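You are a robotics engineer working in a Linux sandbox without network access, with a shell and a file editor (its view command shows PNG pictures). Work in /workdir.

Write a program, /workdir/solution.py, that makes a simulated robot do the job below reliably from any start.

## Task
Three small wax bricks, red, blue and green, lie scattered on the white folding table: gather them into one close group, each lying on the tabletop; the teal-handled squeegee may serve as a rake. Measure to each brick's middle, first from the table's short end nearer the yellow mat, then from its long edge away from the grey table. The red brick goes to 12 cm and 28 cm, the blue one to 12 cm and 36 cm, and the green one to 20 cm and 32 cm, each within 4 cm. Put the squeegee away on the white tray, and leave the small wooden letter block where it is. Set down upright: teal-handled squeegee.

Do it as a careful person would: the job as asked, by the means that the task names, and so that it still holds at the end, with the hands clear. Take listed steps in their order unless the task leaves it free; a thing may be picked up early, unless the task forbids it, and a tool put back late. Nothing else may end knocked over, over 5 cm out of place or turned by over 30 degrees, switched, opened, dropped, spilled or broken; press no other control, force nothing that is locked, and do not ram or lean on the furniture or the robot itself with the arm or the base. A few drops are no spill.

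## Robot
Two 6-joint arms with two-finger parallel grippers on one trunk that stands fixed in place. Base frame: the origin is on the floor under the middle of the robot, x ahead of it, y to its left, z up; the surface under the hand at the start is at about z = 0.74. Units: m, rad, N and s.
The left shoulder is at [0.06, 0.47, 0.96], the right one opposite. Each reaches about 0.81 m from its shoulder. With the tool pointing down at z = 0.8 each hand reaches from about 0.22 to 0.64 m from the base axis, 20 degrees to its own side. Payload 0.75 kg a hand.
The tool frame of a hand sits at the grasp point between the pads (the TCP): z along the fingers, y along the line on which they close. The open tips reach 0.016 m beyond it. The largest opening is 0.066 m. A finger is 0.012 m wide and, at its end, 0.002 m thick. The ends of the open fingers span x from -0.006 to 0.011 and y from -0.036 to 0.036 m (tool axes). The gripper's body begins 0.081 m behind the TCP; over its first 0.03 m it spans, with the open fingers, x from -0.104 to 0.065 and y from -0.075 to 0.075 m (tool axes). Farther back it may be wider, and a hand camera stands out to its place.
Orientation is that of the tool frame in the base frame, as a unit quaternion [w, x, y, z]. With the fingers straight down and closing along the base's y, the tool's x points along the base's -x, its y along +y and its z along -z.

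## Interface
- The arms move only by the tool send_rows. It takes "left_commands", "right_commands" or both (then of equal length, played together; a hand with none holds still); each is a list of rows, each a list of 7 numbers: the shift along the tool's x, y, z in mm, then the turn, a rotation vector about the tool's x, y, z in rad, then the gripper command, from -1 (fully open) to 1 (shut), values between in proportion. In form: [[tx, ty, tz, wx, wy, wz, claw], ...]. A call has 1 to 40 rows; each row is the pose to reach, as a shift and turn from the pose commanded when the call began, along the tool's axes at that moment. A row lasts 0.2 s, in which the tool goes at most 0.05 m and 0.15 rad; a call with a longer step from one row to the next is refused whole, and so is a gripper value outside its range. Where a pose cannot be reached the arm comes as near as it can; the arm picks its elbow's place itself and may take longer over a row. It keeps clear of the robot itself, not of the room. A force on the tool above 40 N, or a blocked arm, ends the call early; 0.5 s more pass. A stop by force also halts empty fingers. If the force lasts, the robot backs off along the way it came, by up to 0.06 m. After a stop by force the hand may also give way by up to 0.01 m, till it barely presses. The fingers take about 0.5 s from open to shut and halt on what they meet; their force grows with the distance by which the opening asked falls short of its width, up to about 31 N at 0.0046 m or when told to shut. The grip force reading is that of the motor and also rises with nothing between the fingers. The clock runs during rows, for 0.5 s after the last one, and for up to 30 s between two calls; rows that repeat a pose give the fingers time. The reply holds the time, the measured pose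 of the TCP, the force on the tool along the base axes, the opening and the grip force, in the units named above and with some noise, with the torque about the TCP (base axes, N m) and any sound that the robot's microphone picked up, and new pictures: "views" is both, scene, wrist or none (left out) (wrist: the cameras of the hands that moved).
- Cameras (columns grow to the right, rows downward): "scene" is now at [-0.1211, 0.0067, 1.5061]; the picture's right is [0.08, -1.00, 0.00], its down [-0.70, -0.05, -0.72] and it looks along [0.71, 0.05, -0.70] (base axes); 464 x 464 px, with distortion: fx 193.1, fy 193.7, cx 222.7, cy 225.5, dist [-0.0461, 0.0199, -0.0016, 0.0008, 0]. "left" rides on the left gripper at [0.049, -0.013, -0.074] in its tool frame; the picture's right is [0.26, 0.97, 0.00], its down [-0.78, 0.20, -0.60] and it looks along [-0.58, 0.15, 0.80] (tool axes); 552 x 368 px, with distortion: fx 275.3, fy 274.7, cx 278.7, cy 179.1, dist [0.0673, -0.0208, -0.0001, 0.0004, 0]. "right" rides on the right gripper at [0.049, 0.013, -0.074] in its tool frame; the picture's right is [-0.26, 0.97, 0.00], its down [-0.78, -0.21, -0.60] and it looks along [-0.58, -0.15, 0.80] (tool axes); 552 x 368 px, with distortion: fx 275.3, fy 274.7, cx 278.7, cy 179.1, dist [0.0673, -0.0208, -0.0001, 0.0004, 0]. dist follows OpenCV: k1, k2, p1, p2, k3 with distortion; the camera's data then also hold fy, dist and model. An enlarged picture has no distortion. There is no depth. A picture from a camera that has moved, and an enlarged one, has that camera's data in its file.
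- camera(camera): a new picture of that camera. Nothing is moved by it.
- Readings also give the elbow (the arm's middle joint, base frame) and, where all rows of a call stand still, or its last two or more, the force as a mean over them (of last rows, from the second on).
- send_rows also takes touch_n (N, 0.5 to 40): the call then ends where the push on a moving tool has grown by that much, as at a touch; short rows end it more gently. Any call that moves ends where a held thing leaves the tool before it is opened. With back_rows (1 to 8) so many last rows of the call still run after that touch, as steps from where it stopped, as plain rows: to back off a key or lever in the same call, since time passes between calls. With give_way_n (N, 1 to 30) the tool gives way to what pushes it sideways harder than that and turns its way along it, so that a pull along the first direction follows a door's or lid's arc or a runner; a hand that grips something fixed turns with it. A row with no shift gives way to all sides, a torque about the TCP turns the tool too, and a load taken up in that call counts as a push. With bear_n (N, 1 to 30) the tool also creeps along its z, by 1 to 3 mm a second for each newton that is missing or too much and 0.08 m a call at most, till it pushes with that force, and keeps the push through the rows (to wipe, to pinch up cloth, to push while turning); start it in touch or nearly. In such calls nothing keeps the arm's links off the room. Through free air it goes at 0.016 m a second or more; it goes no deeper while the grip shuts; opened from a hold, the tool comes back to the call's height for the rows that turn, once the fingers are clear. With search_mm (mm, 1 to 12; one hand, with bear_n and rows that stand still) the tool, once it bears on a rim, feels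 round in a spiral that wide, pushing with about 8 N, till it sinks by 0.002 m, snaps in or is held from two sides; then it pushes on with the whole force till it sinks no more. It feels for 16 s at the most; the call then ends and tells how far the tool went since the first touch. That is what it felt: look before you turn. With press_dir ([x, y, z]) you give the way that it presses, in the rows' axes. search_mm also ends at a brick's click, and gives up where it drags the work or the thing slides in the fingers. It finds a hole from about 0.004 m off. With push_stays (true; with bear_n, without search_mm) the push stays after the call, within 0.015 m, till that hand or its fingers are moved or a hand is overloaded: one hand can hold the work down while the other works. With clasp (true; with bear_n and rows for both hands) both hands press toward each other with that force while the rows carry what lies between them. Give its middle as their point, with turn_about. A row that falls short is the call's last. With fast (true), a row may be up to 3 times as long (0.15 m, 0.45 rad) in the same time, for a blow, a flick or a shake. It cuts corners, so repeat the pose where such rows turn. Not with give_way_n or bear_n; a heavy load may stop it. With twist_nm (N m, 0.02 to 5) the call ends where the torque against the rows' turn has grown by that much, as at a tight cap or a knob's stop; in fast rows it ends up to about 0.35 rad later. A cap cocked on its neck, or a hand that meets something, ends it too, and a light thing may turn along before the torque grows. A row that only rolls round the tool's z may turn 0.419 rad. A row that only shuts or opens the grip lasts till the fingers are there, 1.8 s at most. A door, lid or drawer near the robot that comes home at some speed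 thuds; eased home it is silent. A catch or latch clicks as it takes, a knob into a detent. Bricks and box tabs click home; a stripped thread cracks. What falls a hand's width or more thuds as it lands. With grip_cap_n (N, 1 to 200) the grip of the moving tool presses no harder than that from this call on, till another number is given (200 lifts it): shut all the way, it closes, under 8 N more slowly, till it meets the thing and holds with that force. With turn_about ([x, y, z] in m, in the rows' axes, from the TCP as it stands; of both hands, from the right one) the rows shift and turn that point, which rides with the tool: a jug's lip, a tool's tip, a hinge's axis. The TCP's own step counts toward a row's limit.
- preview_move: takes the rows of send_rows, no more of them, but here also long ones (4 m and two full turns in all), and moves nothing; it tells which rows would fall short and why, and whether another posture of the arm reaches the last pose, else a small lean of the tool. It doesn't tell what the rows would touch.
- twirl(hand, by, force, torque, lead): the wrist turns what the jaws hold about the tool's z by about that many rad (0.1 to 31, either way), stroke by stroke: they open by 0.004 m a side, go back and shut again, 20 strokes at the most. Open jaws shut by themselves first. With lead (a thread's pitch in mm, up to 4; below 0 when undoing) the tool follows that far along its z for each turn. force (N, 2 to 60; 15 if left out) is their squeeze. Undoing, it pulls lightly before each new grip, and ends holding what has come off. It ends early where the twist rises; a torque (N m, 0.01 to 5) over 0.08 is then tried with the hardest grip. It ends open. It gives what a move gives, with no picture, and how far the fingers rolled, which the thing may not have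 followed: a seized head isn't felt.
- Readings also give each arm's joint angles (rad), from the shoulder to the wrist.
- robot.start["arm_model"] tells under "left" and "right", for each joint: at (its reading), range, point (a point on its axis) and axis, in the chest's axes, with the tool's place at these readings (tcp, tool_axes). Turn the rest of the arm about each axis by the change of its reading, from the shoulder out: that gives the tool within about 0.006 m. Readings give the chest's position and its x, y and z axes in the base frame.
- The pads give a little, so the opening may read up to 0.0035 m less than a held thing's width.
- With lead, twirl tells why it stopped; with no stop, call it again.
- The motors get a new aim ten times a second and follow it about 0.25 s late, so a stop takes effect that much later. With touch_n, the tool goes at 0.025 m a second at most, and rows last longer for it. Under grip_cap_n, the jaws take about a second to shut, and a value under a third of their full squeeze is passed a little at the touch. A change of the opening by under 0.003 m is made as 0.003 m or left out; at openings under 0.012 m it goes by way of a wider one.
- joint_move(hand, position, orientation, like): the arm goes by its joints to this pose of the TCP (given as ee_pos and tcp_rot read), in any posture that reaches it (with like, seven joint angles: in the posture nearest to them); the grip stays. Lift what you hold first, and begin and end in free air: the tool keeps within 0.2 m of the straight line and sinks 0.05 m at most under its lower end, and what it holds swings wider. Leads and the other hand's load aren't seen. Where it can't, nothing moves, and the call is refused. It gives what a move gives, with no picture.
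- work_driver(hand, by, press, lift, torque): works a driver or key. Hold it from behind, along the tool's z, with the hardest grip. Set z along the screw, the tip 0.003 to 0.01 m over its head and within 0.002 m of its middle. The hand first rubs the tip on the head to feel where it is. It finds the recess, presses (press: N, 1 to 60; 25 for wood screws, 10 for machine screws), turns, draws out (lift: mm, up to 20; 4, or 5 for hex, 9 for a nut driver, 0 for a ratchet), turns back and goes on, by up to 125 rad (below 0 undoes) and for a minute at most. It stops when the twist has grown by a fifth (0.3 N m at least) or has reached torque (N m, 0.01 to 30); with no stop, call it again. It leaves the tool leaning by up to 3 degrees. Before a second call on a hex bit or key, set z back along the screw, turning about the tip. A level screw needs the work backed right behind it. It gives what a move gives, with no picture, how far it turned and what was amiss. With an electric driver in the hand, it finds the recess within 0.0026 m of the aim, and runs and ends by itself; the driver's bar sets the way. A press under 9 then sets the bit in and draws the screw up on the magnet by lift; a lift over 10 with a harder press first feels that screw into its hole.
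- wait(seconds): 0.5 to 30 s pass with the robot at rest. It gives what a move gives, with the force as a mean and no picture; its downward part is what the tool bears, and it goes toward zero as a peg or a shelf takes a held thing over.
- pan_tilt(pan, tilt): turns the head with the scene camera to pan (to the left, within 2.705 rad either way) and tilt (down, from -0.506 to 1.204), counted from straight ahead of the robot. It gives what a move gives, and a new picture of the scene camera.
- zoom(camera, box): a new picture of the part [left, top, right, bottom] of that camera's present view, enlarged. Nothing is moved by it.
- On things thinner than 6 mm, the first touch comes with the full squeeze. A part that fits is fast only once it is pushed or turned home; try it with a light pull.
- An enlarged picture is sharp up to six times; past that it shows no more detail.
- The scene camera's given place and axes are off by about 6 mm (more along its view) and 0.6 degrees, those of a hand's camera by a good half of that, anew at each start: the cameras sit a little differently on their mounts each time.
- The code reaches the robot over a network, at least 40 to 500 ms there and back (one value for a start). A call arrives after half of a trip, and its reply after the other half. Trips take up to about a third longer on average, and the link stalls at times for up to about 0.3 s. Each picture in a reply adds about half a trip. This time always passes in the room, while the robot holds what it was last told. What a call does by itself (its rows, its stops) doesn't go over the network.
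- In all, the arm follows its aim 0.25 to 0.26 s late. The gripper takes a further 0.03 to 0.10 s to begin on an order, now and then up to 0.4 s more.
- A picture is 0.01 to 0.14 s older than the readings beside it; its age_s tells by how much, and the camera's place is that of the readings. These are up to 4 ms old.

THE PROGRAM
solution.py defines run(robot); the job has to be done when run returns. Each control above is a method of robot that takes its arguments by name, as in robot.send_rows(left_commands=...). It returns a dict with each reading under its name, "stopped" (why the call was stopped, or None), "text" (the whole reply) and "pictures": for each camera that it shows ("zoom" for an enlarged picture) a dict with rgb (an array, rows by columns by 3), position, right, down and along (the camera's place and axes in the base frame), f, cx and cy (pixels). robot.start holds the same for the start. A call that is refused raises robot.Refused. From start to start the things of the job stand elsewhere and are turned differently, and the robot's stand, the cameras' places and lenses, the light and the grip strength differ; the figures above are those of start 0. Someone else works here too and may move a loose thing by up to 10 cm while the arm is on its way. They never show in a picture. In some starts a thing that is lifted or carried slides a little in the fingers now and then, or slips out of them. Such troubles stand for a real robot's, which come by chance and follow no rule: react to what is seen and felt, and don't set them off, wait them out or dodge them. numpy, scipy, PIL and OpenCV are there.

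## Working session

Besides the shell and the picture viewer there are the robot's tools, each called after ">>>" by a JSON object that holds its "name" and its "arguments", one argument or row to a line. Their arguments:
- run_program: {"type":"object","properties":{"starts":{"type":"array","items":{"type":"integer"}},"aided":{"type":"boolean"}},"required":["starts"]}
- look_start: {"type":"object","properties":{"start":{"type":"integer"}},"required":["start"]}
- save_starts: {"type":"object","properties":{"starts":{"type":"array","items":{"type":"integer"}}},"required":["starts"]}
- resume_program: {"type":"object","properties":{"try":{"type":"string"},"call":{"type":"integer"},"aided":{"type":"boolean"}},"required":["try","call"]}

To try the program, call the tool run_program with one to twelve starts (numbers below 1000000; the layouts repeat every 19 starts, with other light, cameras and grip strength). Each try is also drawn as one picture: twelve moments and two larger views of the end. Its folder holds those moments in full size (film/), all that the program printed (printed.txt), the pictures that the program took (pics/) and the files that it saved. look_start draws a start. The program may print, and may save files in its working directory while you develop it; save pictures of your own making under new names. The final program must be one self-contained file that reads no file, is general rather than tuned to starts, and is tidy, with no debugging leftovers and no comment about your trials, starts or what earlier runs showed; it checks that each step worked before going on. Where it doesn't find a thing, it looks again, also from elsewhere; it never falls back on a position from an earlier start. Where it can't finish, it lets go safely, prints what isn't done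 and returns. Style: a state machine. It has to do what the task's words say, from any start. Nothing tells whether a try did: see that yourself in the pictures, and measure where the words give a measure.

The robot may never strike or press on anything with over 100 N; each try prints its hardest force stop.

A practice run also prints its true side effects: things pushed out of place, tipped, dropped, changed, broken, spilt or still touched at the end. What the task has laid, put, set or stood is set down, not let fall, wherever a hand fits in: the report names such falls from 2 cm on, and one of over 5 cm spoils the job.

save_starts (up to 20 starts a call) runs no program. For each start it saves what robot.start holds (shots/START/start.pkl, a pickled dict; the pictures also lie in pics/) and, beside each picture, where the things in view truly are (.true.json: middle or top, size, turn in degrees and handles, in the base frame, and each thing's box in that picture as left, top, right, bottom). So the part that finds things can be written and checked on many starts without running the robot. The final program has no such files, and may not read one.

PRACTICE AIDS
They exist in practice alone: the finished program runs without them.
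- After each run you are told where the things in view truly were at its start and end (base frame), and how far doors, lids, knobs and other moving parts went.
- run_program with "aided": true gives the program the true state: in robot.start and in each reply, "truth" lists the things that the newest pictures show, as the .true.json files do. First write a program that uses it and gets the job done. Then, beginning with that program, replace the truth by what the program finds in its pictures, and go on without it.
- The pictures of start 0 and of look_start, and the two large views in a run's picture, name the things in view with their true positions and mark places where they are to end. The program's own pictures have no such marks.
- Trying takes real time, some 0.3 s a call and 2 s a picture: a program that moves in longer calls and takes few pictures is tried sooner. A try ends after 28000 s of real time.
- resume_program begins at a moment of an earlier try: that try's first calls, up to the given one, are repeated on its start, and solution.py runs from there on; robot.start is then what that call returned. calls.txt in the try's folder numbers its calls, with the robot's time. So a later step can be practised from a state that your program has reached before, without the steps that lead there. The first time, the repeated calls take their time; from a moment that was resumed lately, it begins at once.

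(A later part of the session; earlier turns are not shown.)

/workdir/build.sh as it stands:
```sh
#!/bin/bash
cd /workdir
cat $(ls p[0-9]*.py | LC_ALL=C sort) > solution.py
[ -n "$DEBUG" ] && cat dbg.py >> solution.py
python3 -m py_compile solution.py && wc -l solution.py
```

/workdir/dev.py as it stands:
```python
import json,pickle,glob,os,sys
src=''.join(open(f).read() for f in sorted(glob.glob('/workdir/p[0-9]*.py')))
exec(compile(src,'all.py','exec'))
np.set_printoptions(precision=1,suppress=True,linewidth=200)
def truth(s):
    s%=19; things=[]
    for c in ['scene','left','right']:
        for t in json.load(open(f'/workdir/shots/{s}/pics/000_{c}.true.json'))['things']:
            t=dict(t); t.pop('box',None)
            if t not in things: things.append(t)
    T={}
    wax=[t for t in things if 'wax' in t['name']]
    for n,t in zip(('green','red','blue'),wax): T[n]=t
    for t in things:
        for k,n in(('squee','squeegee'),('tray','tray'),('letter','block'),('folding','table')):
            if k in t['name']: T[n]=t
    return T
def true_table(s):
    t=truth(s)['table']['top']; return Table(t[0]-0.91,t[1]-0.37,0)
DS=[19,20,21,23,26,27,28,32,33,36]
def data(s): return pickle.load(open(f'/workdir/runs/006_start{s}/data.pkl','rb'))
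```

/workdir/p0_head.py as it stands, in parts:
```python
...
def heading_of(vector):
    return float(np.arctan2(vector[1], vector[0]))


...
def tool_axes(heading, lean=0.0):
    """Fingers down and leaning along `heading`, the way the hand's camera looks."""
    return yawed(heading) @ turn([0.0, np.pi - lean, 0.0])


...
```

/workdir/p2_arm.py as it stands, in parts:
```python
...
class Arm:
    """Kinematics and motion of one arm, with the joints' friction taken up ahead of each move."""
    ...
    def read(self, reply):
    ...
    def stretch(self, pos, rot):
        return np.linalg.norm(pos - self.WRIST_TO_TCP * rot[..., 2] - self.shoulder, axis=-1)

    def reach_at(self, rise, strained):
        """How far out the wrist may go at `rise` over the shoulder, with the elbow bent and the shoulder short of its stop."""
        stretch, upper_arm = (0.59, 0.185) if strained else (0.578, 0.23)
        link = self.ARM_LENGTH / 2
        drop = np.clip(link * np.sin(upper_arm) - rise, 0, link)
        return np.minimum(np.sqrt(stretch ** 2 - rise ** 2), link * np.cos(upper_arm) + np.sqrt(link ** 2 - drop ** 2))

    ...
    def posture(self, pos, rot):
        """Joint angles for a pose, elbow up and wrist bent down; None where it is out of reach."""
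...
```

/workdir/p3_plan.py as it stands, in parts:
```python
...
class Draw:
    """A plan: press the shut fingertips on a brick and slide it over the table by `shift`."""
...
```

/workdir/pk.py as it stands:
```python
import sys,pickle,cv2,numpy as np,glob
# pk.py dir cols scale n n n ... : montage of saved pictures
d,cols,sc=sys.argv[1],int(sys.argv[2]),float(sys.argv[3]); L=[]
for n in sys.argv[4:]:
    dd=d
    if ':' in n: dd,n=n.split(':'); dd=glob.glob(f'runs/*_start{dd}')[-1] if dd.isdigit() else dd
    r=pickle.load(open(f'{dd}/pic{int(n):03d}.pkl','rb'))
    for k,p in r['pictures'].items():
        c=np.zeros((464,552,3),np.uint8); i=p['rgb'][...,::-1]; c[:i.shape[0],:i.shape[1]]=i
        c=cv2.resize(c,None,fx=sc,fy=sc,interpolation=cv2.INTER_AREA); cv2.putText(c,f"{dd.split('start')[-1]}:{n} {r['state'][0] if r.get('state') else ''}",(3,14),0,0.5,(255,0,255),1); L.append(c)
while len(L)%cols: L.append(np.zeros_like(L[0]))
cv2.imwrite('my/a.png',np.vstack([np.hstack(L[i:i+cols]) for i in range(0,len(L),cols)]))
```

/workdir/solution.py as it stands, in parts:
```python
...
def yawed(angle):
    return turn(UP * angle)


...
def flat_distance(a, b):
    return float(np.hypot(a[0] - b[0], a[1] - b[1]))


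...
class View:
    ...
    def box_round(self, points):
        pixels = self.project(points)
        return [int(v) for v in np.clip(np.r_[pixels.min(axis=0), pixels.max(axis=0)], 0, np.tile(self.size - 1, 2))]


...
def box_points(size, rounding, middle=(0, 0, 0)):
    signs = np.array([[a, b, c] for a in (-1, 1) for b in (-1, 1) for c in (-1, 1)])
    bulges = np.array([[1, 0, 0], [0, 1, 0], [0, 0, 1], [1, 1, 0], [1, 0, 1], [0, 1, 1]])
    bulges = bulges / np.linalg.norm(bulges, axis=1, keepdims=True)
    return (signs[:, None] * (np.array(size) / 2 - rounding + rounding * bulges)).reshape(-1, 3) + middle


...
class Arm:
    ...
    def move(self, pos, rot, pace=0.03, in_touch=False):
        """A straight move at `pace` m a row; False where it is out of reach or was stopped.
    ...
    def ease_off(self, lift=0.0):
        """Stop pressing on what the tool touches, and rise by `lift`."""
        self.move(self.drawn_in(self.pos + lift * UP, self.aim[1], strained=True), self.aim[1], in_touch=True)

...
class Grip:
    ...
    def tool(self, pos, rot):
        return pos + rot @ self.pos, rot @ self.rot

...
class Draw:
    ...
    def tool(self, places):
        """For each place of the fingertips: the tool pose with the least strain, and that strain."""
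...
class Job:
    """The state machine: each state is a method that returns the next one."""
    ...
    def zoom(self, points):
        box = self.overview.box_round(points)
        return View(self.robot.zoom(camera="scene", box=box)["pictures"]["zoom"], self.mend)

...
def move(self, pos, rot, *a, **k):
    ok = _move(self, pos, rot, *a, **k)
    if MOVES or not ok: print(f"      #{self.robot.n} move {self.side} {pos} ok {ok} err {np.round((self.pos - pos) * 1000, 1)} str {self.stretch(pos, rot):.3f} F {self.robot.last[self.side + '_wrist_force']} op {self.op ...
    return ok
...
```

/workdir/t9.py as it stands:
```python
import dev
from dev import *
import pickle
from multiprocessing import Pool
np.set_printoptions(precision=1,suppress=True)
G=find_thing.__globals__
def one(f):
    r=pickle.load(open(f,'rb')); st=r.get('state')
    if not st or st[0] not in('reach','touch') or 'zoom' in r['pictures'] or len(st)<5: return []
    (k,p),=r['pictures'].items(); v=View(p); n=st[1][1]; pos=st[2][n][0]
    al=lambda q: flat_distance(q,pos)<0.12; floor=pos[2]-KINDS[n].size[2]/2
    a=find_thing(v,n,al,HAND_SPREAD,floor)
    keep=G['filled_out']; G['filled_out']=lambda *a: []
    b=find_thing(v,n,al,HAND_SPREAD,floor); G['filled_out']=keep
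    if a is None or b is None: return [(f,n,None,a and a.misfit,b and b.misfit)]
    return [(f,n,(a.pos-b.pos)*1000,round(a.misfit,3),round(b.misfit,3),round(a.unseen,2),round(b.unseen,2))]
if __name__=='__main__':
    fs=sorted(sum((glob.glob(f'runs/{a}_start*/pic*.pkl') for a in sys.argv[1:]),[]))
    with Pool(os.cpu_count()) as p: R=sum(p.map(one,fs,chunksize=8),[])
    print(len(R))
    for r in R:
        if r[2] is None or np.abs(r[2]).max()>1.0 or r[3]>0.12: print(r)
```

```bash
cd /workdir && cat > t10.py <<'EOF'
from dev import *
import pickle
np.set_printoptions(precision=4,suppress=True)
class R: start=pickle.load(open('runs/013_start61/start.pkl','rb'))
a=Arm(R,'left'); print(a.limits.T, a.shoulder, a.points)
hd=heading_of(np.array([0.736,0.137,0])-a.shoulder)
for z in (0.787,0.781,0.778,0.775,0.77,0.765):
  for lean in (50,54,56,58,60,62):
    rot=tool_axes(hd,np.radians(lean)); edge=np.array([0.719,0.142,z])+tool_axes(hd,np.radians(54))@Draw.EDGE
    pos=edge-rot@Draw.EDGE
    j=a.posture(pos,rot); print(z,lean,edge,None if j is None else j, round(a.stretch(pos,rot),3)) if lean==54 or z==0.77 else 0
EOF
python3 t10.py; sed -n 17,28p runs/015_start61/log.txt | cut -c1-150; ls runs/015_start61 | head -30
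```

```text
[[-3.0543 -1.8151  0.0349 -3.0543 -1.8326 -3.0543]
 [ 3.0543  1.2217  3.1067  3.0543  2.1991  3.0543]] [0.06   0.4702 0.96  ] [[0.06   0.4702 0.912 ]
 [0.06   0.4702 0.96  ]
 [0.1838 0.3492 1.2121]
 [0.3237 0.2125 1.1702]
 [0.3936 0.1441 1.1492]
 [0.3926 0.145  1.0445]]
0.787 54 [0.7248 0.1391 0.7687] [ 0.4633  1.1662  0.8118 -0.0196  0.2219  0.0214] 0.577
0.781 54 [0.7248 0.1391 0.7627] [ 0.4633  1.1798  0.8052 -0.0202  0.2149  0.0221] 0.578
0.778 54 [0.7248 0.1391 0.7597] [ 0.4633  1.1868  0.8016 -0.0205  0.2116  0.0224] 0.578
0.775 54 [0.7248 0.1391 0.7567] [ 0.4633  1.1938  0.7978 -0.0209  0.2083  0.0227] 0.578
0.77 50 [0.7248 0.1391 0.7517] None 0.587
0.77 54 [0.7248 0.1391 0.7517] [ 0.4633  1.2057  0.791  -0.0214  0.2032  0.0232] 0.579
0.77 56 [0.7248 0.1391 0.7517] [ 0.4633  1.1964  0.8326 -0.033   0.136   0.0349] 0.575
0.77 58 [0.7248 0.1391 0.7517] None 0.572
0.77 60 [0.7248 0.1391 0.7517] None 0.568
0.77 62 [0.7248 0.1391 0.7517] None 0.566
0.765 54 [0.7248 0.1391 0.7467] None 0.58
      #12 move left [0.719 0.142 0.787] ok True err [-1.9  1.1  0.2] str 0.577 F [-25.2, 11.1, 7.0] op 0.0
      #13 move left [0.719 0.142 0.784] ok True err [0.2 0.1 1.1] str 0.578 F [-25.3, 12.0, 7.3] op 0.0
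      #14 move left [0.719 0.142 0.781] ok True err [1.1 0.2 0.6] str 0.578 F [-27.5, 12.4, 7.3] op 0.0
      #15 move left [0.719 0.142 0.778] ok True err [0.7 0.6 0.8] str 0.578 F [-22.8, 9.7, 8.5] op 0.0
      #16 move left [0.719 0.142 0.775] ok True err [1.6 0.3 3.2] str 0.579 F [-25.0, 11.3, 10.5] op 0.0
      #17 move left [0.718 0.142 0.772] ok True err [ 3.5 -0.2  5.8] str 0.578 F [16.8, -6.5, 4.2] op 0.0
      #18 move left [0.717 0.143 0.769] ok True err [ 5.  -0.8  8.6] str 0.577 F [18.6, -8.6, 5.4] op 0.0
      #19 move left [0.716 0.144 0.766] ok True err [ 6.3 -1.5 11.5] str 0.576 F [24.0, -12.5, 3.2] op 0.0
      #20 move left [0.714 0.144 0.763] ok True err [ 7.4 -2.  14.4] str 0.575 F [25.2, -12.0, 5.1] op 0.0
      #21 move left [0.713 0.145 0.76 ] ok True err [ 8.  -2.4 17.5] str 0.574 F [23.3, -12.2, 5.2] op 0.0
[92s #21] slide
      #22 move left [0.673 0.137 0.77 ] ok True err [-1.1  2.2 -5.9] str 0.561 F [25.0, -12.2, -11.2] op 0.0
calls.txt
end.pkl
film
film.png
log.txt
pic001.pkl
pic002.pkl
pic003.pkl
pic004.pkl
pic007.pkl
pic008.pkl
pic010.pkl
pic033.pkl
pic036.pkl
pic037.pkl
pic039.pkl
pic062.pkl
pic065.pkl
pic066.pkl
pic068.pkl
pic086.pkl
pic089.pkl
pic090.pkl
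pic092.pkl
pic115.pkl
pic118.pkl
pic119.pkl
pic121.pkl
pic144.pkl
pic147.pkl
```

```bash
cd /workdir && sed -i 's/stretch, upper_arm = (0.59, 0.185) if strained else (0.578, 0.23)/stretch, upper_arm = (0.59, 0.2) if strained else (0.578, 0.235)/' p2_arm.py && rm resume61.py && DEBUG=1 ./build.sh
```

```text
1346 solution.py
```

>>> {"name": "resume_program", "arguments": {
  "try": "013_start61",
  "call": 45,
  "aided": true
}}

```text
start 61: the program ran to its end; ended at 652 s after 454 calls; force stops 0; side effects: none; picture: runs/016_start61/film.png
truly, at the start (base frame, m): encaustic wax cake middle [0.595, -0.059, 0.749], turned 73.0 degrees; white folding table top [1.19, 0.1, 0.74], turned -180.0 degrees; encaustic wax cake middle [0.53, -0.153, 0.749], turned 166.0 degrees; encaustic wax cake middle [0.68, 0.16, 0.749], turned -68.0 degrees; teal-handled squeegee middle [0.393, -0.217, 0.775], turned 84.0 degrees; gesso tray middle [0.419, 0.294, 0.749], turned -144.0 degrees
truly, at the end (base frame, m): encaustic wax cake middle [0.48, 0.04, 0.749], turned 89.0 degrees; white folding table top [1.19, 0.1, 0.74], turned -180.0 degrees; encaustic wax cake middle [0.396, 0.012, 0.749], turned 179.0 degrees; encaustic wax cake middle [0.738, 0.127, 0.749], turned -67.0 degrees; teal-handled squeegee middle [0.421, 0.295, 0.787], turned 156.0 degrees; gesso tray middle [0.419, 0.294, 0.749], turned -144.0 degrees; paint jar lid middle [0.577, 0.605, 0.9], turned 114.0 degrees; paint jar middle [0.577, 0.605, 0.865], turned 114.0 degrees; paint jar lid middle [0.578, 0.605, 0.817], turned 105.0 degrees; paint jar lid middle [0.669, 0.538, 0.9], turned 114.0 degrees; paint jar middle [0.578, 0.605, 0.782], turned 105.0 degrees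; paint jar middle [0.669, 0.538, 0.865], turned 114.0 degrees; paint jar lid middle [0.67, 0.538, 0.817], turned 105.0 degrees; paint jar middle [0.67, 0.538, 0.782], turned 105.0 degrees; paint jar lid middle [0.702, 0.652, 0.9], turned 114.0 degrees; paint jar lid middle [0.52, 0.8, 0.809], turned 160.0 degrees
attempts {'blue': 10, 'green': 2, 'squeegee': 2} Not done: the blue is not in its place.
```

```bash
cd /workdir && grep -n "" runs/016_start61/log.txt | grep -v -E "^[0-9]+:      (tray|red|green|squeegee|block)" | sed -n '5,28p' | cut -c1-150; grep -E "PLAN|LAND" runs/016_start61/log.txt | cut -c1-140; python3 pk.py runs/016_start61 2 1.0 7 8 10
```

```text
10:   PLAN draw left lean 52 inward 16 cost 12.2 blue [0.735 0.137 0.749] hd 25 tilt 0.0 mis 0.07 [-0.342 -0.026 -0.   ]
11:[69s #4] touch
12:      #5 move left [0.542 0.232 0.96 ] ok True err [-3.1  3.8  4.3] str 0.573 F [-23.2, 11.2, -5.0] op 0.0661
13:      #6 move left [0.656 0.176 0.833] ok True err [-1.2 -3.  -1.6] str 0.549 F [-21.2, 10.1, 2.9] op 0.0661
14:    #8 sight blue [0.739 0.13  0.749] hd 24 tilt 2.1 mis 0.03 off [ 4.7   -6.373  0.108] up [0.185 2.088]
15:      #9 move left [0.688 0.156 0.808] ok True err [ 0.3  0.7 -1.3] str 0.559 F [-22.2, 12.3, 5.6] op 0.0661
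16:    #10 sight blue [0.74  0.132 0.749] hd 24 tilt 1.9 mis 0.02 off [0.229 1.352 0.06 ] up [0.353 1.886]
17:      #12 move left [0.718 0.143 0.788] ok True err [-2.4  1.9 -0.9] str 0.576 F [-24.0, 12.4, 7.3] op 0.0
18:      #13 move left [0.718 0.143 0.785] ok True err [-1.   1.6 -0.7] str 0.576 F [-26.0, 14.1, 7.9] op 0.0
19:      #14 move left [0.718 0.143 0.782] ok True err [-0.1  1.1  0. ] str 0.576 F [-26.1, 11.9, 7.5] op 0.0
20:      #15 move left [0.718 0.143 0.779] ok True err [-0.6  1.6 -0.3] str 0.577 F [-25.1, 11.8, 8.9] op 0.0
21:      #16 move left [0.717 0.143 0.776] ok True err [0.5 0.6 2.5] str 0.576 F [1.7, -1.9, 7.8] op 0.0
22:      #17 move left [0.716 0.144 0.773] ok True err [2.3 0.2 5.3] str 0.575 F [11.0, -4.8, 6.4] op 0.0
23:      #18 move left [0.714 0.144 0.77 ] ok True err [ 3.8 -0.5  8.3] str 0.574 F [11.4, -5.6, 6.5] op 0.0
24:      #19 move left [0.713 0.145 0.767] ok True err [ 4.9 -1.1 11.1] str 0.573 F [24.1, -11.0, 4.1] op 0.0
25:      #20 move left [0.712 0.146 0.764] ok True err [ 6.3 -1.6 14. ] str 0.572 F [23.7, -11.5, 4.8] op 0.0
26:      #21 move left [0.71  0.146 0.761] ok True err [ 6.8 -1.9 16.9] str 0.571 F [22.5, -11.4, 4.9] op 0.0
27:[92s #21] slide
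28:      #22 move left [0.672 0.138 0.77 ] ok True err [-2.4  3.  -6.4] str 0.559 F [23.8, -12.8, -11.0] op 0.0
29:      #23 move left [0.626 0.132 0.755] ok True err [4.3 5.7 6.2] str 0.549 F [22.6, -11.0, -5.8] op 0.0
30:      #24 move left [0.581 0.126 0.753] ok True err [5.8 4.2 7.1] str 0.549 F [11.5, -4.9, -7.2] op 0.0
31:      #25 move left [0.534 0.12  0.753] ok True err [2.9 4.5 6.6] str 0.548 F [15.4, -8.8, -4.8] op 0.0
32:      #26 move left [0.486 0.116 0.752] ok True err [6.4 5.  6.7] str 0.527 F [19.6, -12.6, -4.3] op 0.0
33:      #27 move left [0.437 0.111 0.753] ok True err [8.2 4.3 6.3] str 0.493 F [16.7, -12.5, -4.2] op 0.0
   PLAN draw left lean 52 inward 16 cost 12.2 blue [0.735 0.137 0.749] hd 25 tilt 0.0 mis 0.07 [-0.342 -0.026 -0.   ]
   PLAN draw left lean 52 inward 16 cost 14.2 blue [0.736 0.137 0.749] hd 24 tilt 0.0 mis 0.07 [-0.343 -0.026 -0.   ]
   PLAN draw left lean 52 inward 16 cost 16.2 blue [0.736 0.137 0.749] hd 24 tilt 0.0 mis 0.08 [-0.343 -0.026 -0.   ]
   PLAN draw left lean 52 inward 16 cost 18.2 blue [0.736 0.137 0.749] hd 24 tilt 0.0 mis 0.07 [-0.343 -0.026 -0.   ]
   PLAN draw left lean 52 inward 16 cost 20.2 blue [0.736 0.137 0.749] hd 24 tilt 0.0 mis 0.07 [-0.343 -0.026 -0.   ]
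   PLAN draw left lean 52 inward 16 cost 22.8 blue [0.735 0.136 0.749] hd 27 tilt 0.0 mis 0.08 [-0.342 -0.025 -0.   ]
   PLAN draw left lean 52 inward 16 cost 24.4 blue [0.734 0.137 0.749] hd 25 tilt 0.0 mis 0.07 [-0.341 -0.026 -0.   ]
   PLAN draw left lean 52 inward 16 cost 26.6 blue [0.735 0.136 0.749] hd 27 tilt 0.0 mis 0.07 [-0.342 -0.025 -0.   ]
   PLAN draw left lean 52 inward 16 cost 28.8 blue [0.735 0.136 0.749] hd 27 tilt 0.0 mis 0.07 [-0.342 -0.025 -0.   ]
   PLAN draw left lean 52 inward 16 cost 30.8 blue [0.735 0.136 0.749] hd 28 tilt 0.0 mis 0.06 [-0.342 -0.025 -0.   ]
   PLAN draw right lean 40 inward 0 cost 3.5 green [ 0.592 -0.052  0.749] hd 163 tilt 0.0 mis 0.06 [-0.119  0.109 -0.   ]
   PLAN carry left lean 25 cost 0.6 final True green [0.492 0.039 0.749] hd -6 tilt 0.0 mis 0.00 -> green [0.473 0.057 0.749] hd 0 tilt 0.0 
    LAND green let_go 0.9 0.4
   PLAN carry right lean 12 cost 10.2 final False squeegee [ 0.389 -0.214  0.775] hd 84 tilt 0.0 mis 0.00 -> squeegee [ 0.375 -0.05   0.775]
    LAND squeegee let_go 2.3 1.0
   PLAN carry left lean 12 cost 4.4 final True squeegee [ 0.376 -0.047  0.775] hd -20 tilt 0.1 mis 0.00 -> squeegee [0.414 0.302 0.787] hd -
    LAND squeegee centre 0.5 -1.1
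```

View /workdir/my/a.png

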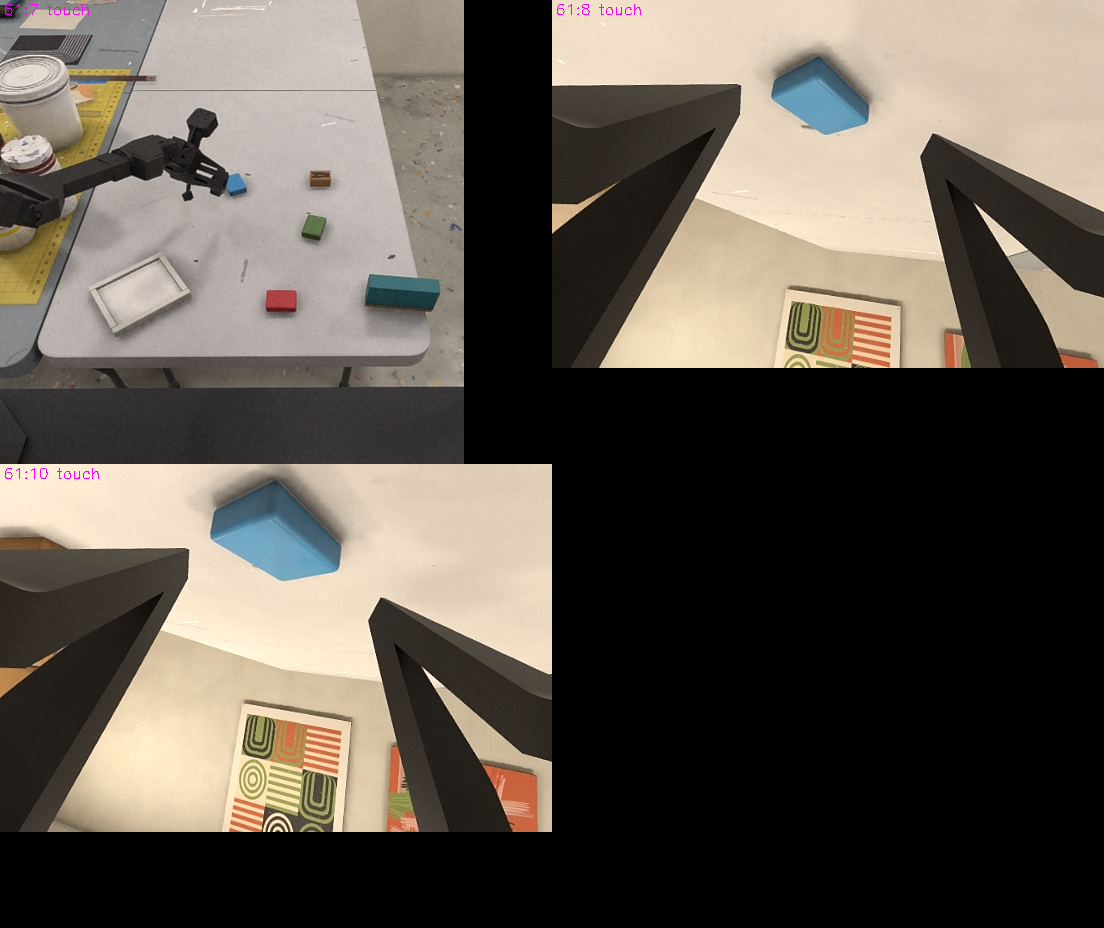

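```bash
cd /workdir && DEBUG=1 ./build.sh && cat >> solution.py <<'EOF'

def _slide(self):
    plan, arm = self.plan, self.plan.arm
    def look(tag):
        r = self.robot.zoom(camera="scene", box=self.overview.box_round(plan.thing.pos + box_points((0.2, 0.2, 0.08), 0.0)))
        self.robot.camera(camera="left")
        w = [t for t in self.robot.truth if "wax" in t["name"]]
        print(tag, self.robot.n, arm.pos, arm.joints, min(w, key=lambda t: flat_distance(t["centre"], plan.thing.pos)))
    look("touch")
    way = plan.shift / np.linalg.norm(plan.shift)
    for pos, rot, strain in zip(*plan.tool(plan.thing.pos + plan.spot + self.offset + np.outer(np.arange(1, 6) * 0.009, way))):
        arm.move(np.r_[pos[:2], arm.pos[2] - 0.008], rot, 0.012, in_touch=True)
        look("step")
    arm.ease_off(0.015)
    return None
_slide.__name__ = "slide"
Job.slide = _slide
EOF
```

```text
1346 solution.py
```

>>> {"name": "resume_program", "arguments": {
  "try": "013_start61",
  "call": 45,
  "aided": true
}}

```text
start 61: the program ran to its end; ended at 102 s after 39 calls; force stops 0; side effects: none; picture: runs/017_start61/film.png
truly, at the start (base frame, m): encaustic wax cake middle [0.595, -0.059, 0.749], turned 73.0 degrees; white folding table top [1.19, 0.1, 0.74], turned -180.0 degrees; encaustic wax cake middle [0.53, -0.153, 0.749], turned 166.0 degrees; encaustic wax cake middle [0.68, 0.16, 0.749], turned -68.0 degrees; teal-handled squeegee middle [0.393, -0.217, 0.775], turned 84.0 degrees; gesso tray middle [0.419, 0.294, 0.749], turned -144.0 degrees
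truly, at the end (base frame, m): encaustic wax cake middle [0.595, -0.059, 0.749], turned 73.0 degrees; white folding table top [1.19, 0.1, 0.74], turned -180.0 degrees; encaustic wax cake middle [0.396, 0.012, 0.749], turned 179.0 degrees; encaustic wax cake middle [0.738, 0.128, 0.749], turned -67.0 degrees; teal-handled squeegee middle [0.393, -0.217, 0.775], turned 84.0 degrees; gesso tray middle [0.419, 0.294, 0.749], turned -144.0 degrees; wood type letter A middle [0.757, -0.08, 0.751], turned -180.0 degrees; paint jar middle [0.67, 0.538, 0.782], turned 105.0 degrees; paint jar lid middle [0.67, 0.538, 0.817], turned 105.0 degrees; paint jar middle [0.669, 0.538, 0.865], turned 114.0 degrees; paint jar lid middle [0.669, 0.538, 0.9], turned 114.0 degrees
attempts {'blue': 1}
```

```bash
cd /workdir && tail -n 24 runs/017_start61/log.txt | cut -c1-250; python3 pk.py runs/017_start61 4 0.8 $(ls runs/017_start61/pic*.pkl | tail -n 12 | head -n 8 | sed 's/.*pic0*//; s/.pkl//')
```

```text
    #10 sight blue [0.739 0.132 0.749] hd 24 tilt 2.0 mis 0.03 off [-0.149  1.612 -0.368] up [0.391 1.93 ]
      #12 move left [0.718 0.143 0.787] ok True err [-2.2  0.4 -0.8] str 0.575 F [-25.5, 10.6, 7.4] op 0.0
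      #13 move left [0.718 0.143 0.784] ok True err [-0.4  1.  -0.4] str 0.576 F [-27.2, 12.3, 7.9] op 0.0
      #14 move left [0.718 0.143 0.781] ok True err [0.6 0.6 0.2] str 0.576 F [-25.9, 13.0, 7.6] op 0.0
      #15 move left [0.718 0.143 0.778] ok True err [0.3 0.8 0.6] str 0.576 F [-20.0, 8.9, 8.1] op 0.0
      #16 move left [0.717 0.143 0.775] ok True err [1.5 0.4 2.9] str 0.576 F [8.9, -5.0, 4.8] op 0.0
      #17 move left [0.716 0.144 0.772] ok True err [3.2 0.1 5.8] str 0.575 F [16.1, -8.1, 4.1] op 0.0
      #18 move left [0.714 0.144 0.769] ok True err [ 4.6 -0.5  8.8] str 0.574 F [11.7, -7.5, 6.7] op 0.0
      #19 move left [0.713 0.145 0.766] ok True err [ 6.8  0.2 11.1] str 0.573 F [23.5, -11.3, 4.3] op 0.0
      #20 move left [0.712 0.146 0.763] ok True err [ 7.8  0.  14.2] str 0.572 F [23.9, -13.1, 6.0] op 0.0
      #21 move left [0.71  0.146 0.76 ] ok True err [ 8.5 -0.2 17. ] str 0.570 F [23.3, -10.6, 5.2] op 0.0
[92s #21] slide
touch 23 [0.719 0.146 0.777] [ 0.457  1.171  0.855 -0.028  0.143  0.024] {'name': 'encaustic wax cake', 'centre': [0.738, 0.128, 0.749], 'size': [0.044, 0.06, 0.018], 'yaw': -67.0, 'tilt': 0, 'foot_top_z': [0.74, 0.758]}
      #24 move left [0.709 0.142 0.769] ok True err [ 3.7 -0.5  9.2] str 0.574 F [0.7, 0.3, -4.0] op 0.0
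step 26 [0.713 0.141 0.779] [ 0.466  1.164  0.833  0.005  0.225 -0.009] {'name': 'encaustic wax cake', 'centre': [0.738, 0.128, 0.749], 'size': [0.044, 0.06, 0.018], 'yaw': -67.0, 'tilt': 0, 'foot_top_z': [0.74, 0.758]}
      #27 move left [0.701 0.141 0.771] ok True err [ 3.7 -0.8  8.2] str 0.575 F [-2.9, 2.1, -3.5] op 0.0
step 29 [0.705 0.14  0.779] [ 0.473  1.152  0.822  0.003  0.316 -0.01 ] {'name': 'encaustic wax cake', 'centre': [0.738, 0.128, 0.749], 'size': [0.044, 0.06, 0.018], 'yaw': -67.0, 'tilt': 0, 'foot_top_z': [0.74, 0.758]}
      #30 move left [0.693 0.14  0.771] ok True err [0.5 0.9 1.4] str 0.572 F [21.4, -9.6, -7.0] op 0.0
step 32 [0.694 0.141 0.772] [ 0.478  1.133  0.859  0.005  0.353 -0.009] {'name': 'encaustic wax cake', 'centre': [0.738, 0.128, 0.749], 'size': [0.044, 0.06, 0.018], 'yaw': -67.0, 'tilt': 0, 'foot_top_z': [0.74, 0.758]}
      #33 move left [0.684 0.139 0.764] ok True err [ 0.8  3.3 -3. ] str 0.565 F [26.9, -14.7, -9.8] op 0.0
step 35 [0.685 0.142 0.761] [ 0.483  1.119  0.923  0.003  0.307 -0.007] {'name': 'encaustic wax cake', 'centre': [0.738, 0.128, 0.749], 'size': [0.044, 0.06, 0.018], 'yaw': -67.0, 'tilt': 0, 'foot_top_z': [0.74, 0.758]}
      #36 move left [0.676 0.138 0.753] ok True err [7.6 4.1 7.7] str 0.564 F [26.8, -13.0, 1.2] op 0.0
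step 38 [0.683 0.142 0.761] [ 0.485  1.114  0.932 -0.005  0.304  0.   ] {'name': 'encaustic wax cake', 'centre': [0.738, 0.128, 0.749], 'size': [0.044, 0.06, 0.018], 'yaw': -67.0, 'tilt': 0, 'foot_top_z': [0.74, 0.758]}
      #39 move left [0.683 0.142 0.776] ok True err [-1.8  1.  -8.1] str 0.567 F [-2.8, 0.4, -8.6] op 0.0
```

View /workdir/my/a.png

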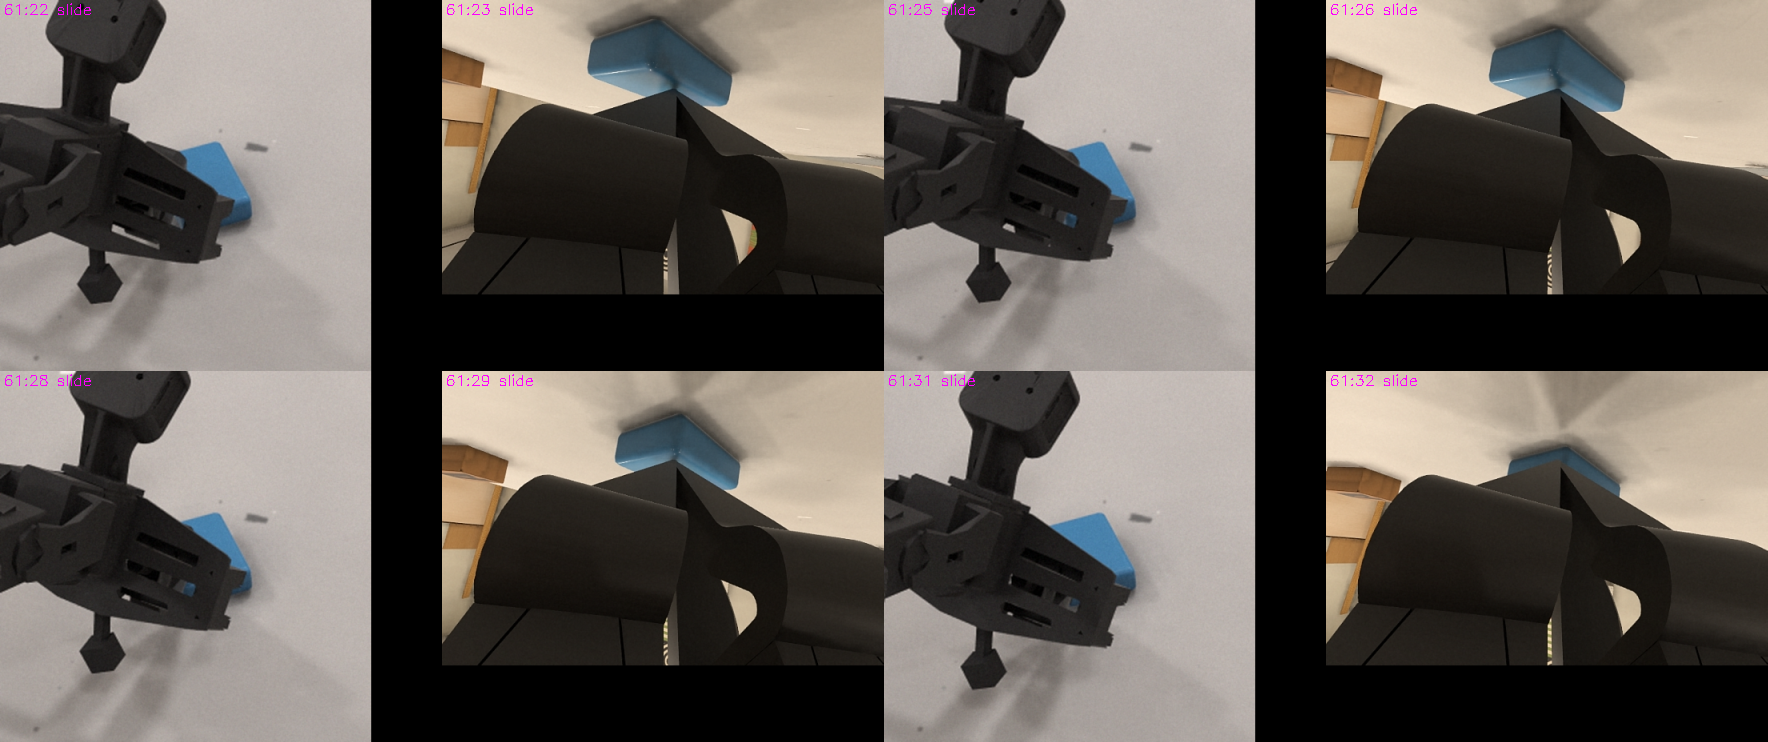

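```bash
cd /workdir && cat > draws.py <<'EOF'
import glob,re,sys,numpy as np
R=[]
for d in sorted(sum((glob.glob(f'runs/{a}_start*') for a in sys.argv[1:]),[])):
    L=open(d+'/log.txt').read().splitlines()
    for i,l in enumerate(L):
        m=re.match(r'\s+PLAN draw (\w+) lean (\d+).*cost [\d.]+ (\w+) \[(.*?)\].*\[(.*?)\]',l)
        if not m: continue
        p=np.array(m[4].split(),float); sh=np.array(m[5].split(),float); slid=False
        for k in L[i+1:]:
            if k.endswith('slide'): slid=True
            if 'PLAN' in k: break
            q=re.match(r'      '+m[3]+r' \[(.*?)\]',k)
            if q and slid:
                e=np.array(q[1].split(),float); r=np.hypot(p[0]-.06,abs(p[1])*0+p[1]-(.47 if m[1]=='left' else -.47))
                R.append((int(m[2]),round(r,3),d[5:],m[3],int(1000*np.linalg.norm(sh)),int(1000*np.linalg.norm(e-p)),int(1000*np.linalg.norm(e-p-sh)))); break
for r in sorted(R)[-32:]: print(*r)
print(len(R),'bad',[r for r in R if r[-1]>30 and 'start61' not in r[2]])
EOF
python3 draws.py 012 013 014
```

```text
28 0.637 013_start59 red 308 305 6
28 0.639 013_start62 green 199 195 9
32 0.653 013_start62 blue 184 184 6
34 0.66 013_start59 blue 268 251 17
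34 0.662 013_start59 green 150 150 0
38 0.669 014_start75 green 295 290 4
38 0.671 013_start60 green 187 172 14
38 0.672 014_start67 green 187 175 11
38 0.673 013_start64 green 267 264 9
38 0.675 012_start47 blue 103 93 10
40 0.677 013_start57 green 220 215 5
40 0.677 013_start61 green 160 129 31
40 0.677 014_start61 green 160 132 28
40 0.68 014_start74 green 235 234 5
40 0.681 014_start75 blue 367 345 22
42 0.682 014_start71 blue 191 185 6
42 0.683 014_start73 green 156 155 2
42 0.685 013_start65 blue 65 66 2
42 0.686 013_start66 blue 173 143 30
42 0.686 014_start61 blue 288 283 7
42 0.687 012_start42 green 161 159 2
42 0.687 012_start45 green 265 261 8
44 0.693 013_start65 green 311 298 13
44 0.698 012_start42 blue 288 279 11
44 0.698 014_start69 blue 192 190 2
44 0.701 014_start67 blue 295 296 2
44 0.703 013_start66 green 104 94 13
44 0.704 013_start58 green 322 321 4
44 0.705 012_start47 green 82 80 7
44 0.706 012_start47 blue 242 142 100
46 0.711 013_start66 blue 266 93 173
46 0.711 014_start70 green 348 343 8
42 bad [(44, np.float64(0.706), '012_start47', 'blue', 242, 142, 100), (46, np.float64(0.711), '013_start66', 'blue', 266, 93, 173), (26, np.float64(0.631), '014_start70', 'blue', 189, 158, 31)]
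```

```bash
cd /workdir && DEBUG=1 ./build.sh && cat > exp_slide.py <<'EOF'

def _slide(self):
    plan, arm = self.plan, self.plan.arm
    def look(tag):
        self.robot.camera(camera="left")
        w = [t for t in self.robot.truth if "wax" in t["name"]]
        print(tag, self.robot.n, arm.pos, arm.joints, w and min(w, key=lambda t: flat_distance(t["centre"], plan.thing.pos))["centre"])
    look("touch")
    way = plan.shift / np.linalg.norm(plan.shift)
    for pos, rot, strain in zip(*plan.tool(plan.thing.pos + plan.spot + self.offset + np.outer(np.arange(1, 5) * 0.009, way))):
        arm.move(np.r_[pos[:2], max(arm.pos[2] - 0.024, 0.745)], rot, 0.012, in_touch=True)
        look("step")
    arm.ease_off(0.015)
    return None
_slide.__name__ = "slide"
Job.slide = _slide
EOF
cat exp_slide.py >> solution.py
```

```text
1346 solution.py
```

>>> {"name": "resume_program", "arguments": {
  "try": "013_start61",
  "call": 45,
  "aided": true
}}

```text
start 61: the program ran to its end; ended at 97 s after 31 calls; force stops 0; side effects: none; picture: runs/018_start61/film.png
truly, at the start (base frame, m): encaustic wax cake middle [0.595, -0.059, 0.749], turned 73.0 degrees; white folding table top [1.19, 0.1, 0.74], turned -180.0 degrees; encaustic wax cake middle [0.53, -0.153, 0.749], turned 166.0 degrees; encaustic wax cake middle [0.68, 0.16, 0.749], turned -68.0 degrees; teal-handled squeegee middle [0.393, -0.217, 0.775], turned 84.0 degrees; gesso tray middle [0.419, 0.294, 0.749], turned -144.0 degrees
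truly, at the end (base frame, m): encaustic wax cake middle [0.595, -0.059, 0.749], turned 73.0 degrees; white folding table top [1.19, 0.1, 0.74], turned -180.0 degrees; encaustic wax cake middle [0.396, 0.012, 0.749], turned 179.0 degrees; encaustic wax cake middle [0.739, 0.128, 0.749], turned -68.0 degrees; teal-handled squeegee middle [0.393, -0.217, 0.775], turned 84.0 degrees; gesso tray middle [0.419, 0.294, 0.749], turned -144.0 degrees; wood type letter A middle [0.757, -0.08, 0.751], turned -180.0 degrees; paint jar middle [0.67, 0.538, 0.782], turned 105.0 degrees; paint jar lid middle [0.67, 0.538, 0.817], turned 105.0 degrees; paint jar middle [0.669, 0.538, 0.865], turned 114.0 degrees; paint jar lid middle [0.669, 0.538, 0.9], turned 114.0 degrees
attempts {'blue': 1}
```

```bash
cd /workdir && tail -n 11 runs/018_start61/log.txt | cut -c1-150; python3 - <<'EOF'
import pickle,cv2,glob
fs=sorted(glob.glob('runs/017_start61/pic*.pkl'))
r=pickle.load(open('runs/017_start61/pic023.pkl','rb')); i=r['pictures']['left']['rgb'][...,::-1]
import numpy as np
a=cv2.resize(i[0:200,150:450],None,fx=3,fy=3,interpolation=cv2.INTER_CUBIC)
a=(255*(a/255.)**0.55).astype(np.uint8)
cv2.imwrite('my/a.png',a)
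EOF
```

```text
[91s #21] slide
touch 22 [0.718 0.145 0.778] [ 0.459  1.169  0.857 -0.026  0.143  0.026] [0.738, 0.128, 0.749]
      #23 move left [0.709 0.142 0.754] ok True err [ 9.2 -1.3 24.3] str 0.576 F [-20.6, 10.4, 13.8] op 0.0
step 24 [0.718 0.141 0.778] [ 0.464  1.185  0.812 -0.005  0.195  0.009] [0.738, 0.128, 0.749]
      #25 move left [0.701 0.141 0.754] ok True err [ 9.2 -2.6 24.3] str 0.577 F [-3.9, 2.0, 2.3] op 0.0
step 26 [0.711 0.138 0.778] [ 0.473  1.171  0.803 -0.016  0.284  0.019] [0.738, 0.128, 0.749]
      #27 move left [0.693 0.14  0.754] ok True err [ 9.  -2.4 24.2] str 0.574 F [22.6, -11.2, 0.1] op 0.0
step 28 [0.702 0.138 0.778] [ 0.48   1.147  0.831 -0.014  0.319  0.017] [0.738, 0.128, 0.749]
      #29 move left [0.684 0.139 0.754] ok True err [3.7 1.2 6.6] str 0.566 F [26.4, -14.1, -5.4] op 0.0
step 30 [0.688 0.141 0.761] [ 0.483  1.129  0.911 -0.007  0.29   0.01 ] [0.739, 0.128, 0.749]
      #31 move left [0.688 0.141 0.776] ok True err [-2.1  2.4 -8.2] str 0.567 F [-2.7, 0.8, -8.1] op 0.0
```

```bash
cd /workdir && DEBUG=1 ./build.sh && cat > exp_roll.py <<'EOF'

Draw.LEANS = np.array([tool_axes(0.0, lean) @ yawed(np.radians(-90)) for lean in np.radians(np.arange(8, 57, 2))])
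Draw.EDGE = np.array([0.0, 0.0, 0.017])
EOF
cat exp_roll.py exp_slide.py | sed 's/arm.pos\[2\] - 0.024/arm.pos[2] - 0.008/' >> solution.py
```

```text
1346 solution.py
```

>>> {"name": "resume_program", "arguments": {
  "try": "013_start61",
  "call": 45,
  "aided": true
}}

```text
start 61: the program ran to its end; ended at 100 s after 31 calls; force stops 0; side effects: none; picture: runs/019_start61/film.png
truly, at the start (base frame, m): encaustic wax cake middle [0.595, -0.059, 0.749], turned 73.0 degrees; white folding table top [1.19, 0.1, 0.74], turned -180.0 degrees; encaustic wax cake middle [0.53, -0.153, 0.749], turned 166.0 degrees; encaustic wax cake middle [0.68, 0.16, 0.749], turned -68.0 degrees; teal-handled squeegee middle [0.393, -0.217, 0.775], turned 84.0 degrees; gesso tray middle [0.419, 0.294, 0.749], turned -144.0 degrees
truly, at the end (base frame, m): encaustic wax cake middle [0.595, -0.059, 0.749], turned 73.0 degrees; white folding table top [1.19, 0.1, 0.74], turned -180.0 degrees; encaustic wax cake middle [0.396, 0.012, 0.749], turned 179.0 degrees; encaustic wax cake middle [0.734, 0.129, 0.749], turned -68.0 degrees; teal-handled squeegee middle [0.393, -0.217, 0.775], turned 84.0 degrees; gesso tray middle [0.419, 0.294, 0.749], turned -144.0 degrees; wood type letter A middle [0.757, -0.08, 0.751], turned -180.0 degrees; paint jar middle [0.67, 0.538, 0.782], turned 105.0 degrees; paint jar lid middle [0.67, 0.538, 0.817], turned 105.0 degrees; paint jar middle [0.669, 0.538, 0.865], turned 114.0 degrees; paint jar lid middle [0.669, 0.538, 0.9], turned 114.0 degrees
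attempts {'blue': 1}
```

```bash
cd /workdir && tail -n +10 runs/019_start61/log.txt | head -40 | cut -c1-150; python3 pk.py runs/019_start61 3 0.8 $(ls runs/019_start61/pic*.pkl | tail -n +5 | head -n 6 | sed 's/.*pic0*//; s/.pkl//')
```

```text
   PLAN draw left lean 52 inward 12 cost 10.4 blue [0.735 0.137 0.749] hd 25 tilt 0.0 mis 0.07 [-0.342 -0.026 -0.   ]
[69s #4] touch
      #5 move left [0.542 0.232 0.96 ] ok True err [-2.5  3.1  4.2] str 0.573 F [-24.5, 12.3, -5.4] op 0.0661
      #6 move left [0.652 0.178 0.828] ok True err [-1.1 -0.4 -1.3] str 0.549 F [-20.5, 10.8, 2.9] op 0.0661
    #8 sight blue [0.74  0.124 0.753] hd 24 tilt 1.0 mis 0.02 off [  5.156 -12.279   3.38 ] up [-0.288  0.99 ]
      #9 move left [0.683 0.153 0.803] ok True err [-0.5 -1.7 -1.3] str 0.555 F [-19.1, 9.7, 5.5] op 0.0661
    #10 sight blue [0.74  0.126 0.752] hd 24 tilt 2.0 mis 0.02 off [-0.368  1.97  -0.511] up [-0.364  1.961]
      #12 move left [0.711 0.141 0.782] ok True err [-2.8  1.2 -1.5] str 0.575 F [-24.7, 12.4, 7.2] op 0.0
      #13 move left [0.711 0.141 0.779] ok True err [-0.7  0.5 -0.3] str 0.575 F [-25.6, 12.2, 7.0] op 0.0
      #14 move left [0.711 0.141 0.776] ok True err [ 0.4  0.8 -0.1] str 0.576 F [-26.0, 12.6, 6.6] op 0.0
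      #15 move left [0.711 0.141 0.773] ok True err [ 0.8  0.6 -0.8] str 0.576 F [-25.6, 12.8, 8.7] op 0.0
      #16 move left [0.711 0.141 0.77 ] ok True err [1.5 0.5 2. ] str 0.576 F [-26.1, 10.0, 9.7] op 0.0
      #17 move left [0.71  0.141 0.767] ok True err [ 3.4 -0.3  4.4] str 0.575 F [14.6, -8.0, 4.7] op 0.0
      #18 move left [0.709 0.142 0.764] ok True err [ 4.9 -0.9  7.1] str 0.574 F [16.6, -10.0, 5.6] op 0.0
      #19 move left [0.707 0.143 0.761] ok True err [ 6.2 -1.5 10.1] str 0.573 F [25.4, -12.5, 4.8] op 0.0
      #20 move left [0.706 0.143 0.758] ok True err [ 7.5 -2.1 13.1] str 0.572 F [26.5, -12.0, 3.8] op 0.0
      #21 move left [0.705 0.144 0.755] ok True err [ 8.3 -2.3 15.8] str 0.571 F [25.4, -12.8, 4.9] op 0.0
[93s #21] slide
touch 22 [0.713 0.142 0.771] [0.464 1.176 0.848 0.03  0.176 1.545] [0.738, 0.128, 0.749]
      #23 move left [0.703 0.14  0.763] ok True err [6.  2.1 9.2] str 0.574 F [-4.5, 4.6, -1.5] op 0.0
step 24 [0.709 0.142 0.772] [0.468 1.166 0.836 0.014 0.25  1.559] [0.734, 0.129, 0.749]
      #25 move left [0.695 0.139 0.764] ok True err [5.8 0.9 9. ] str 0.575 F [7.1, -2.6, -3.7] op 0.0
step 26 [0.701 0.14  0.773] [0.475 1.154 0.822 0.014 0.346 1.553] [0.734, 0.129, 0.749]
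      #27 move left [0.686 0.138 0.765] ok True err [4.  0.6 7.4] str 0.567 F [25.6, -13.6, -0.2] op 0.0
step 28 [0.69  0.139 0.773] [0.482 1.112 0.909 0.023 0.304 1.548] [0.734, 0.129, 0.749]
      #29 move left [0.677 0.137 0.765] ok True err [-1.6  3.3 -8.5] str 0.565 F [25.4, -12.1, -11.1] op 0.0
step 30 [0.676 0.141 0.756] [0.49  1.11  0.939 0.002 0.339 1.564] [0.734, 0.129, 0.749]
      #31 move left [0.676 0.141 0.771] ok True err [-1.9  2.  -8.6] str 0.561 F [25.9, -15.8, -9.9] op 0.0
```

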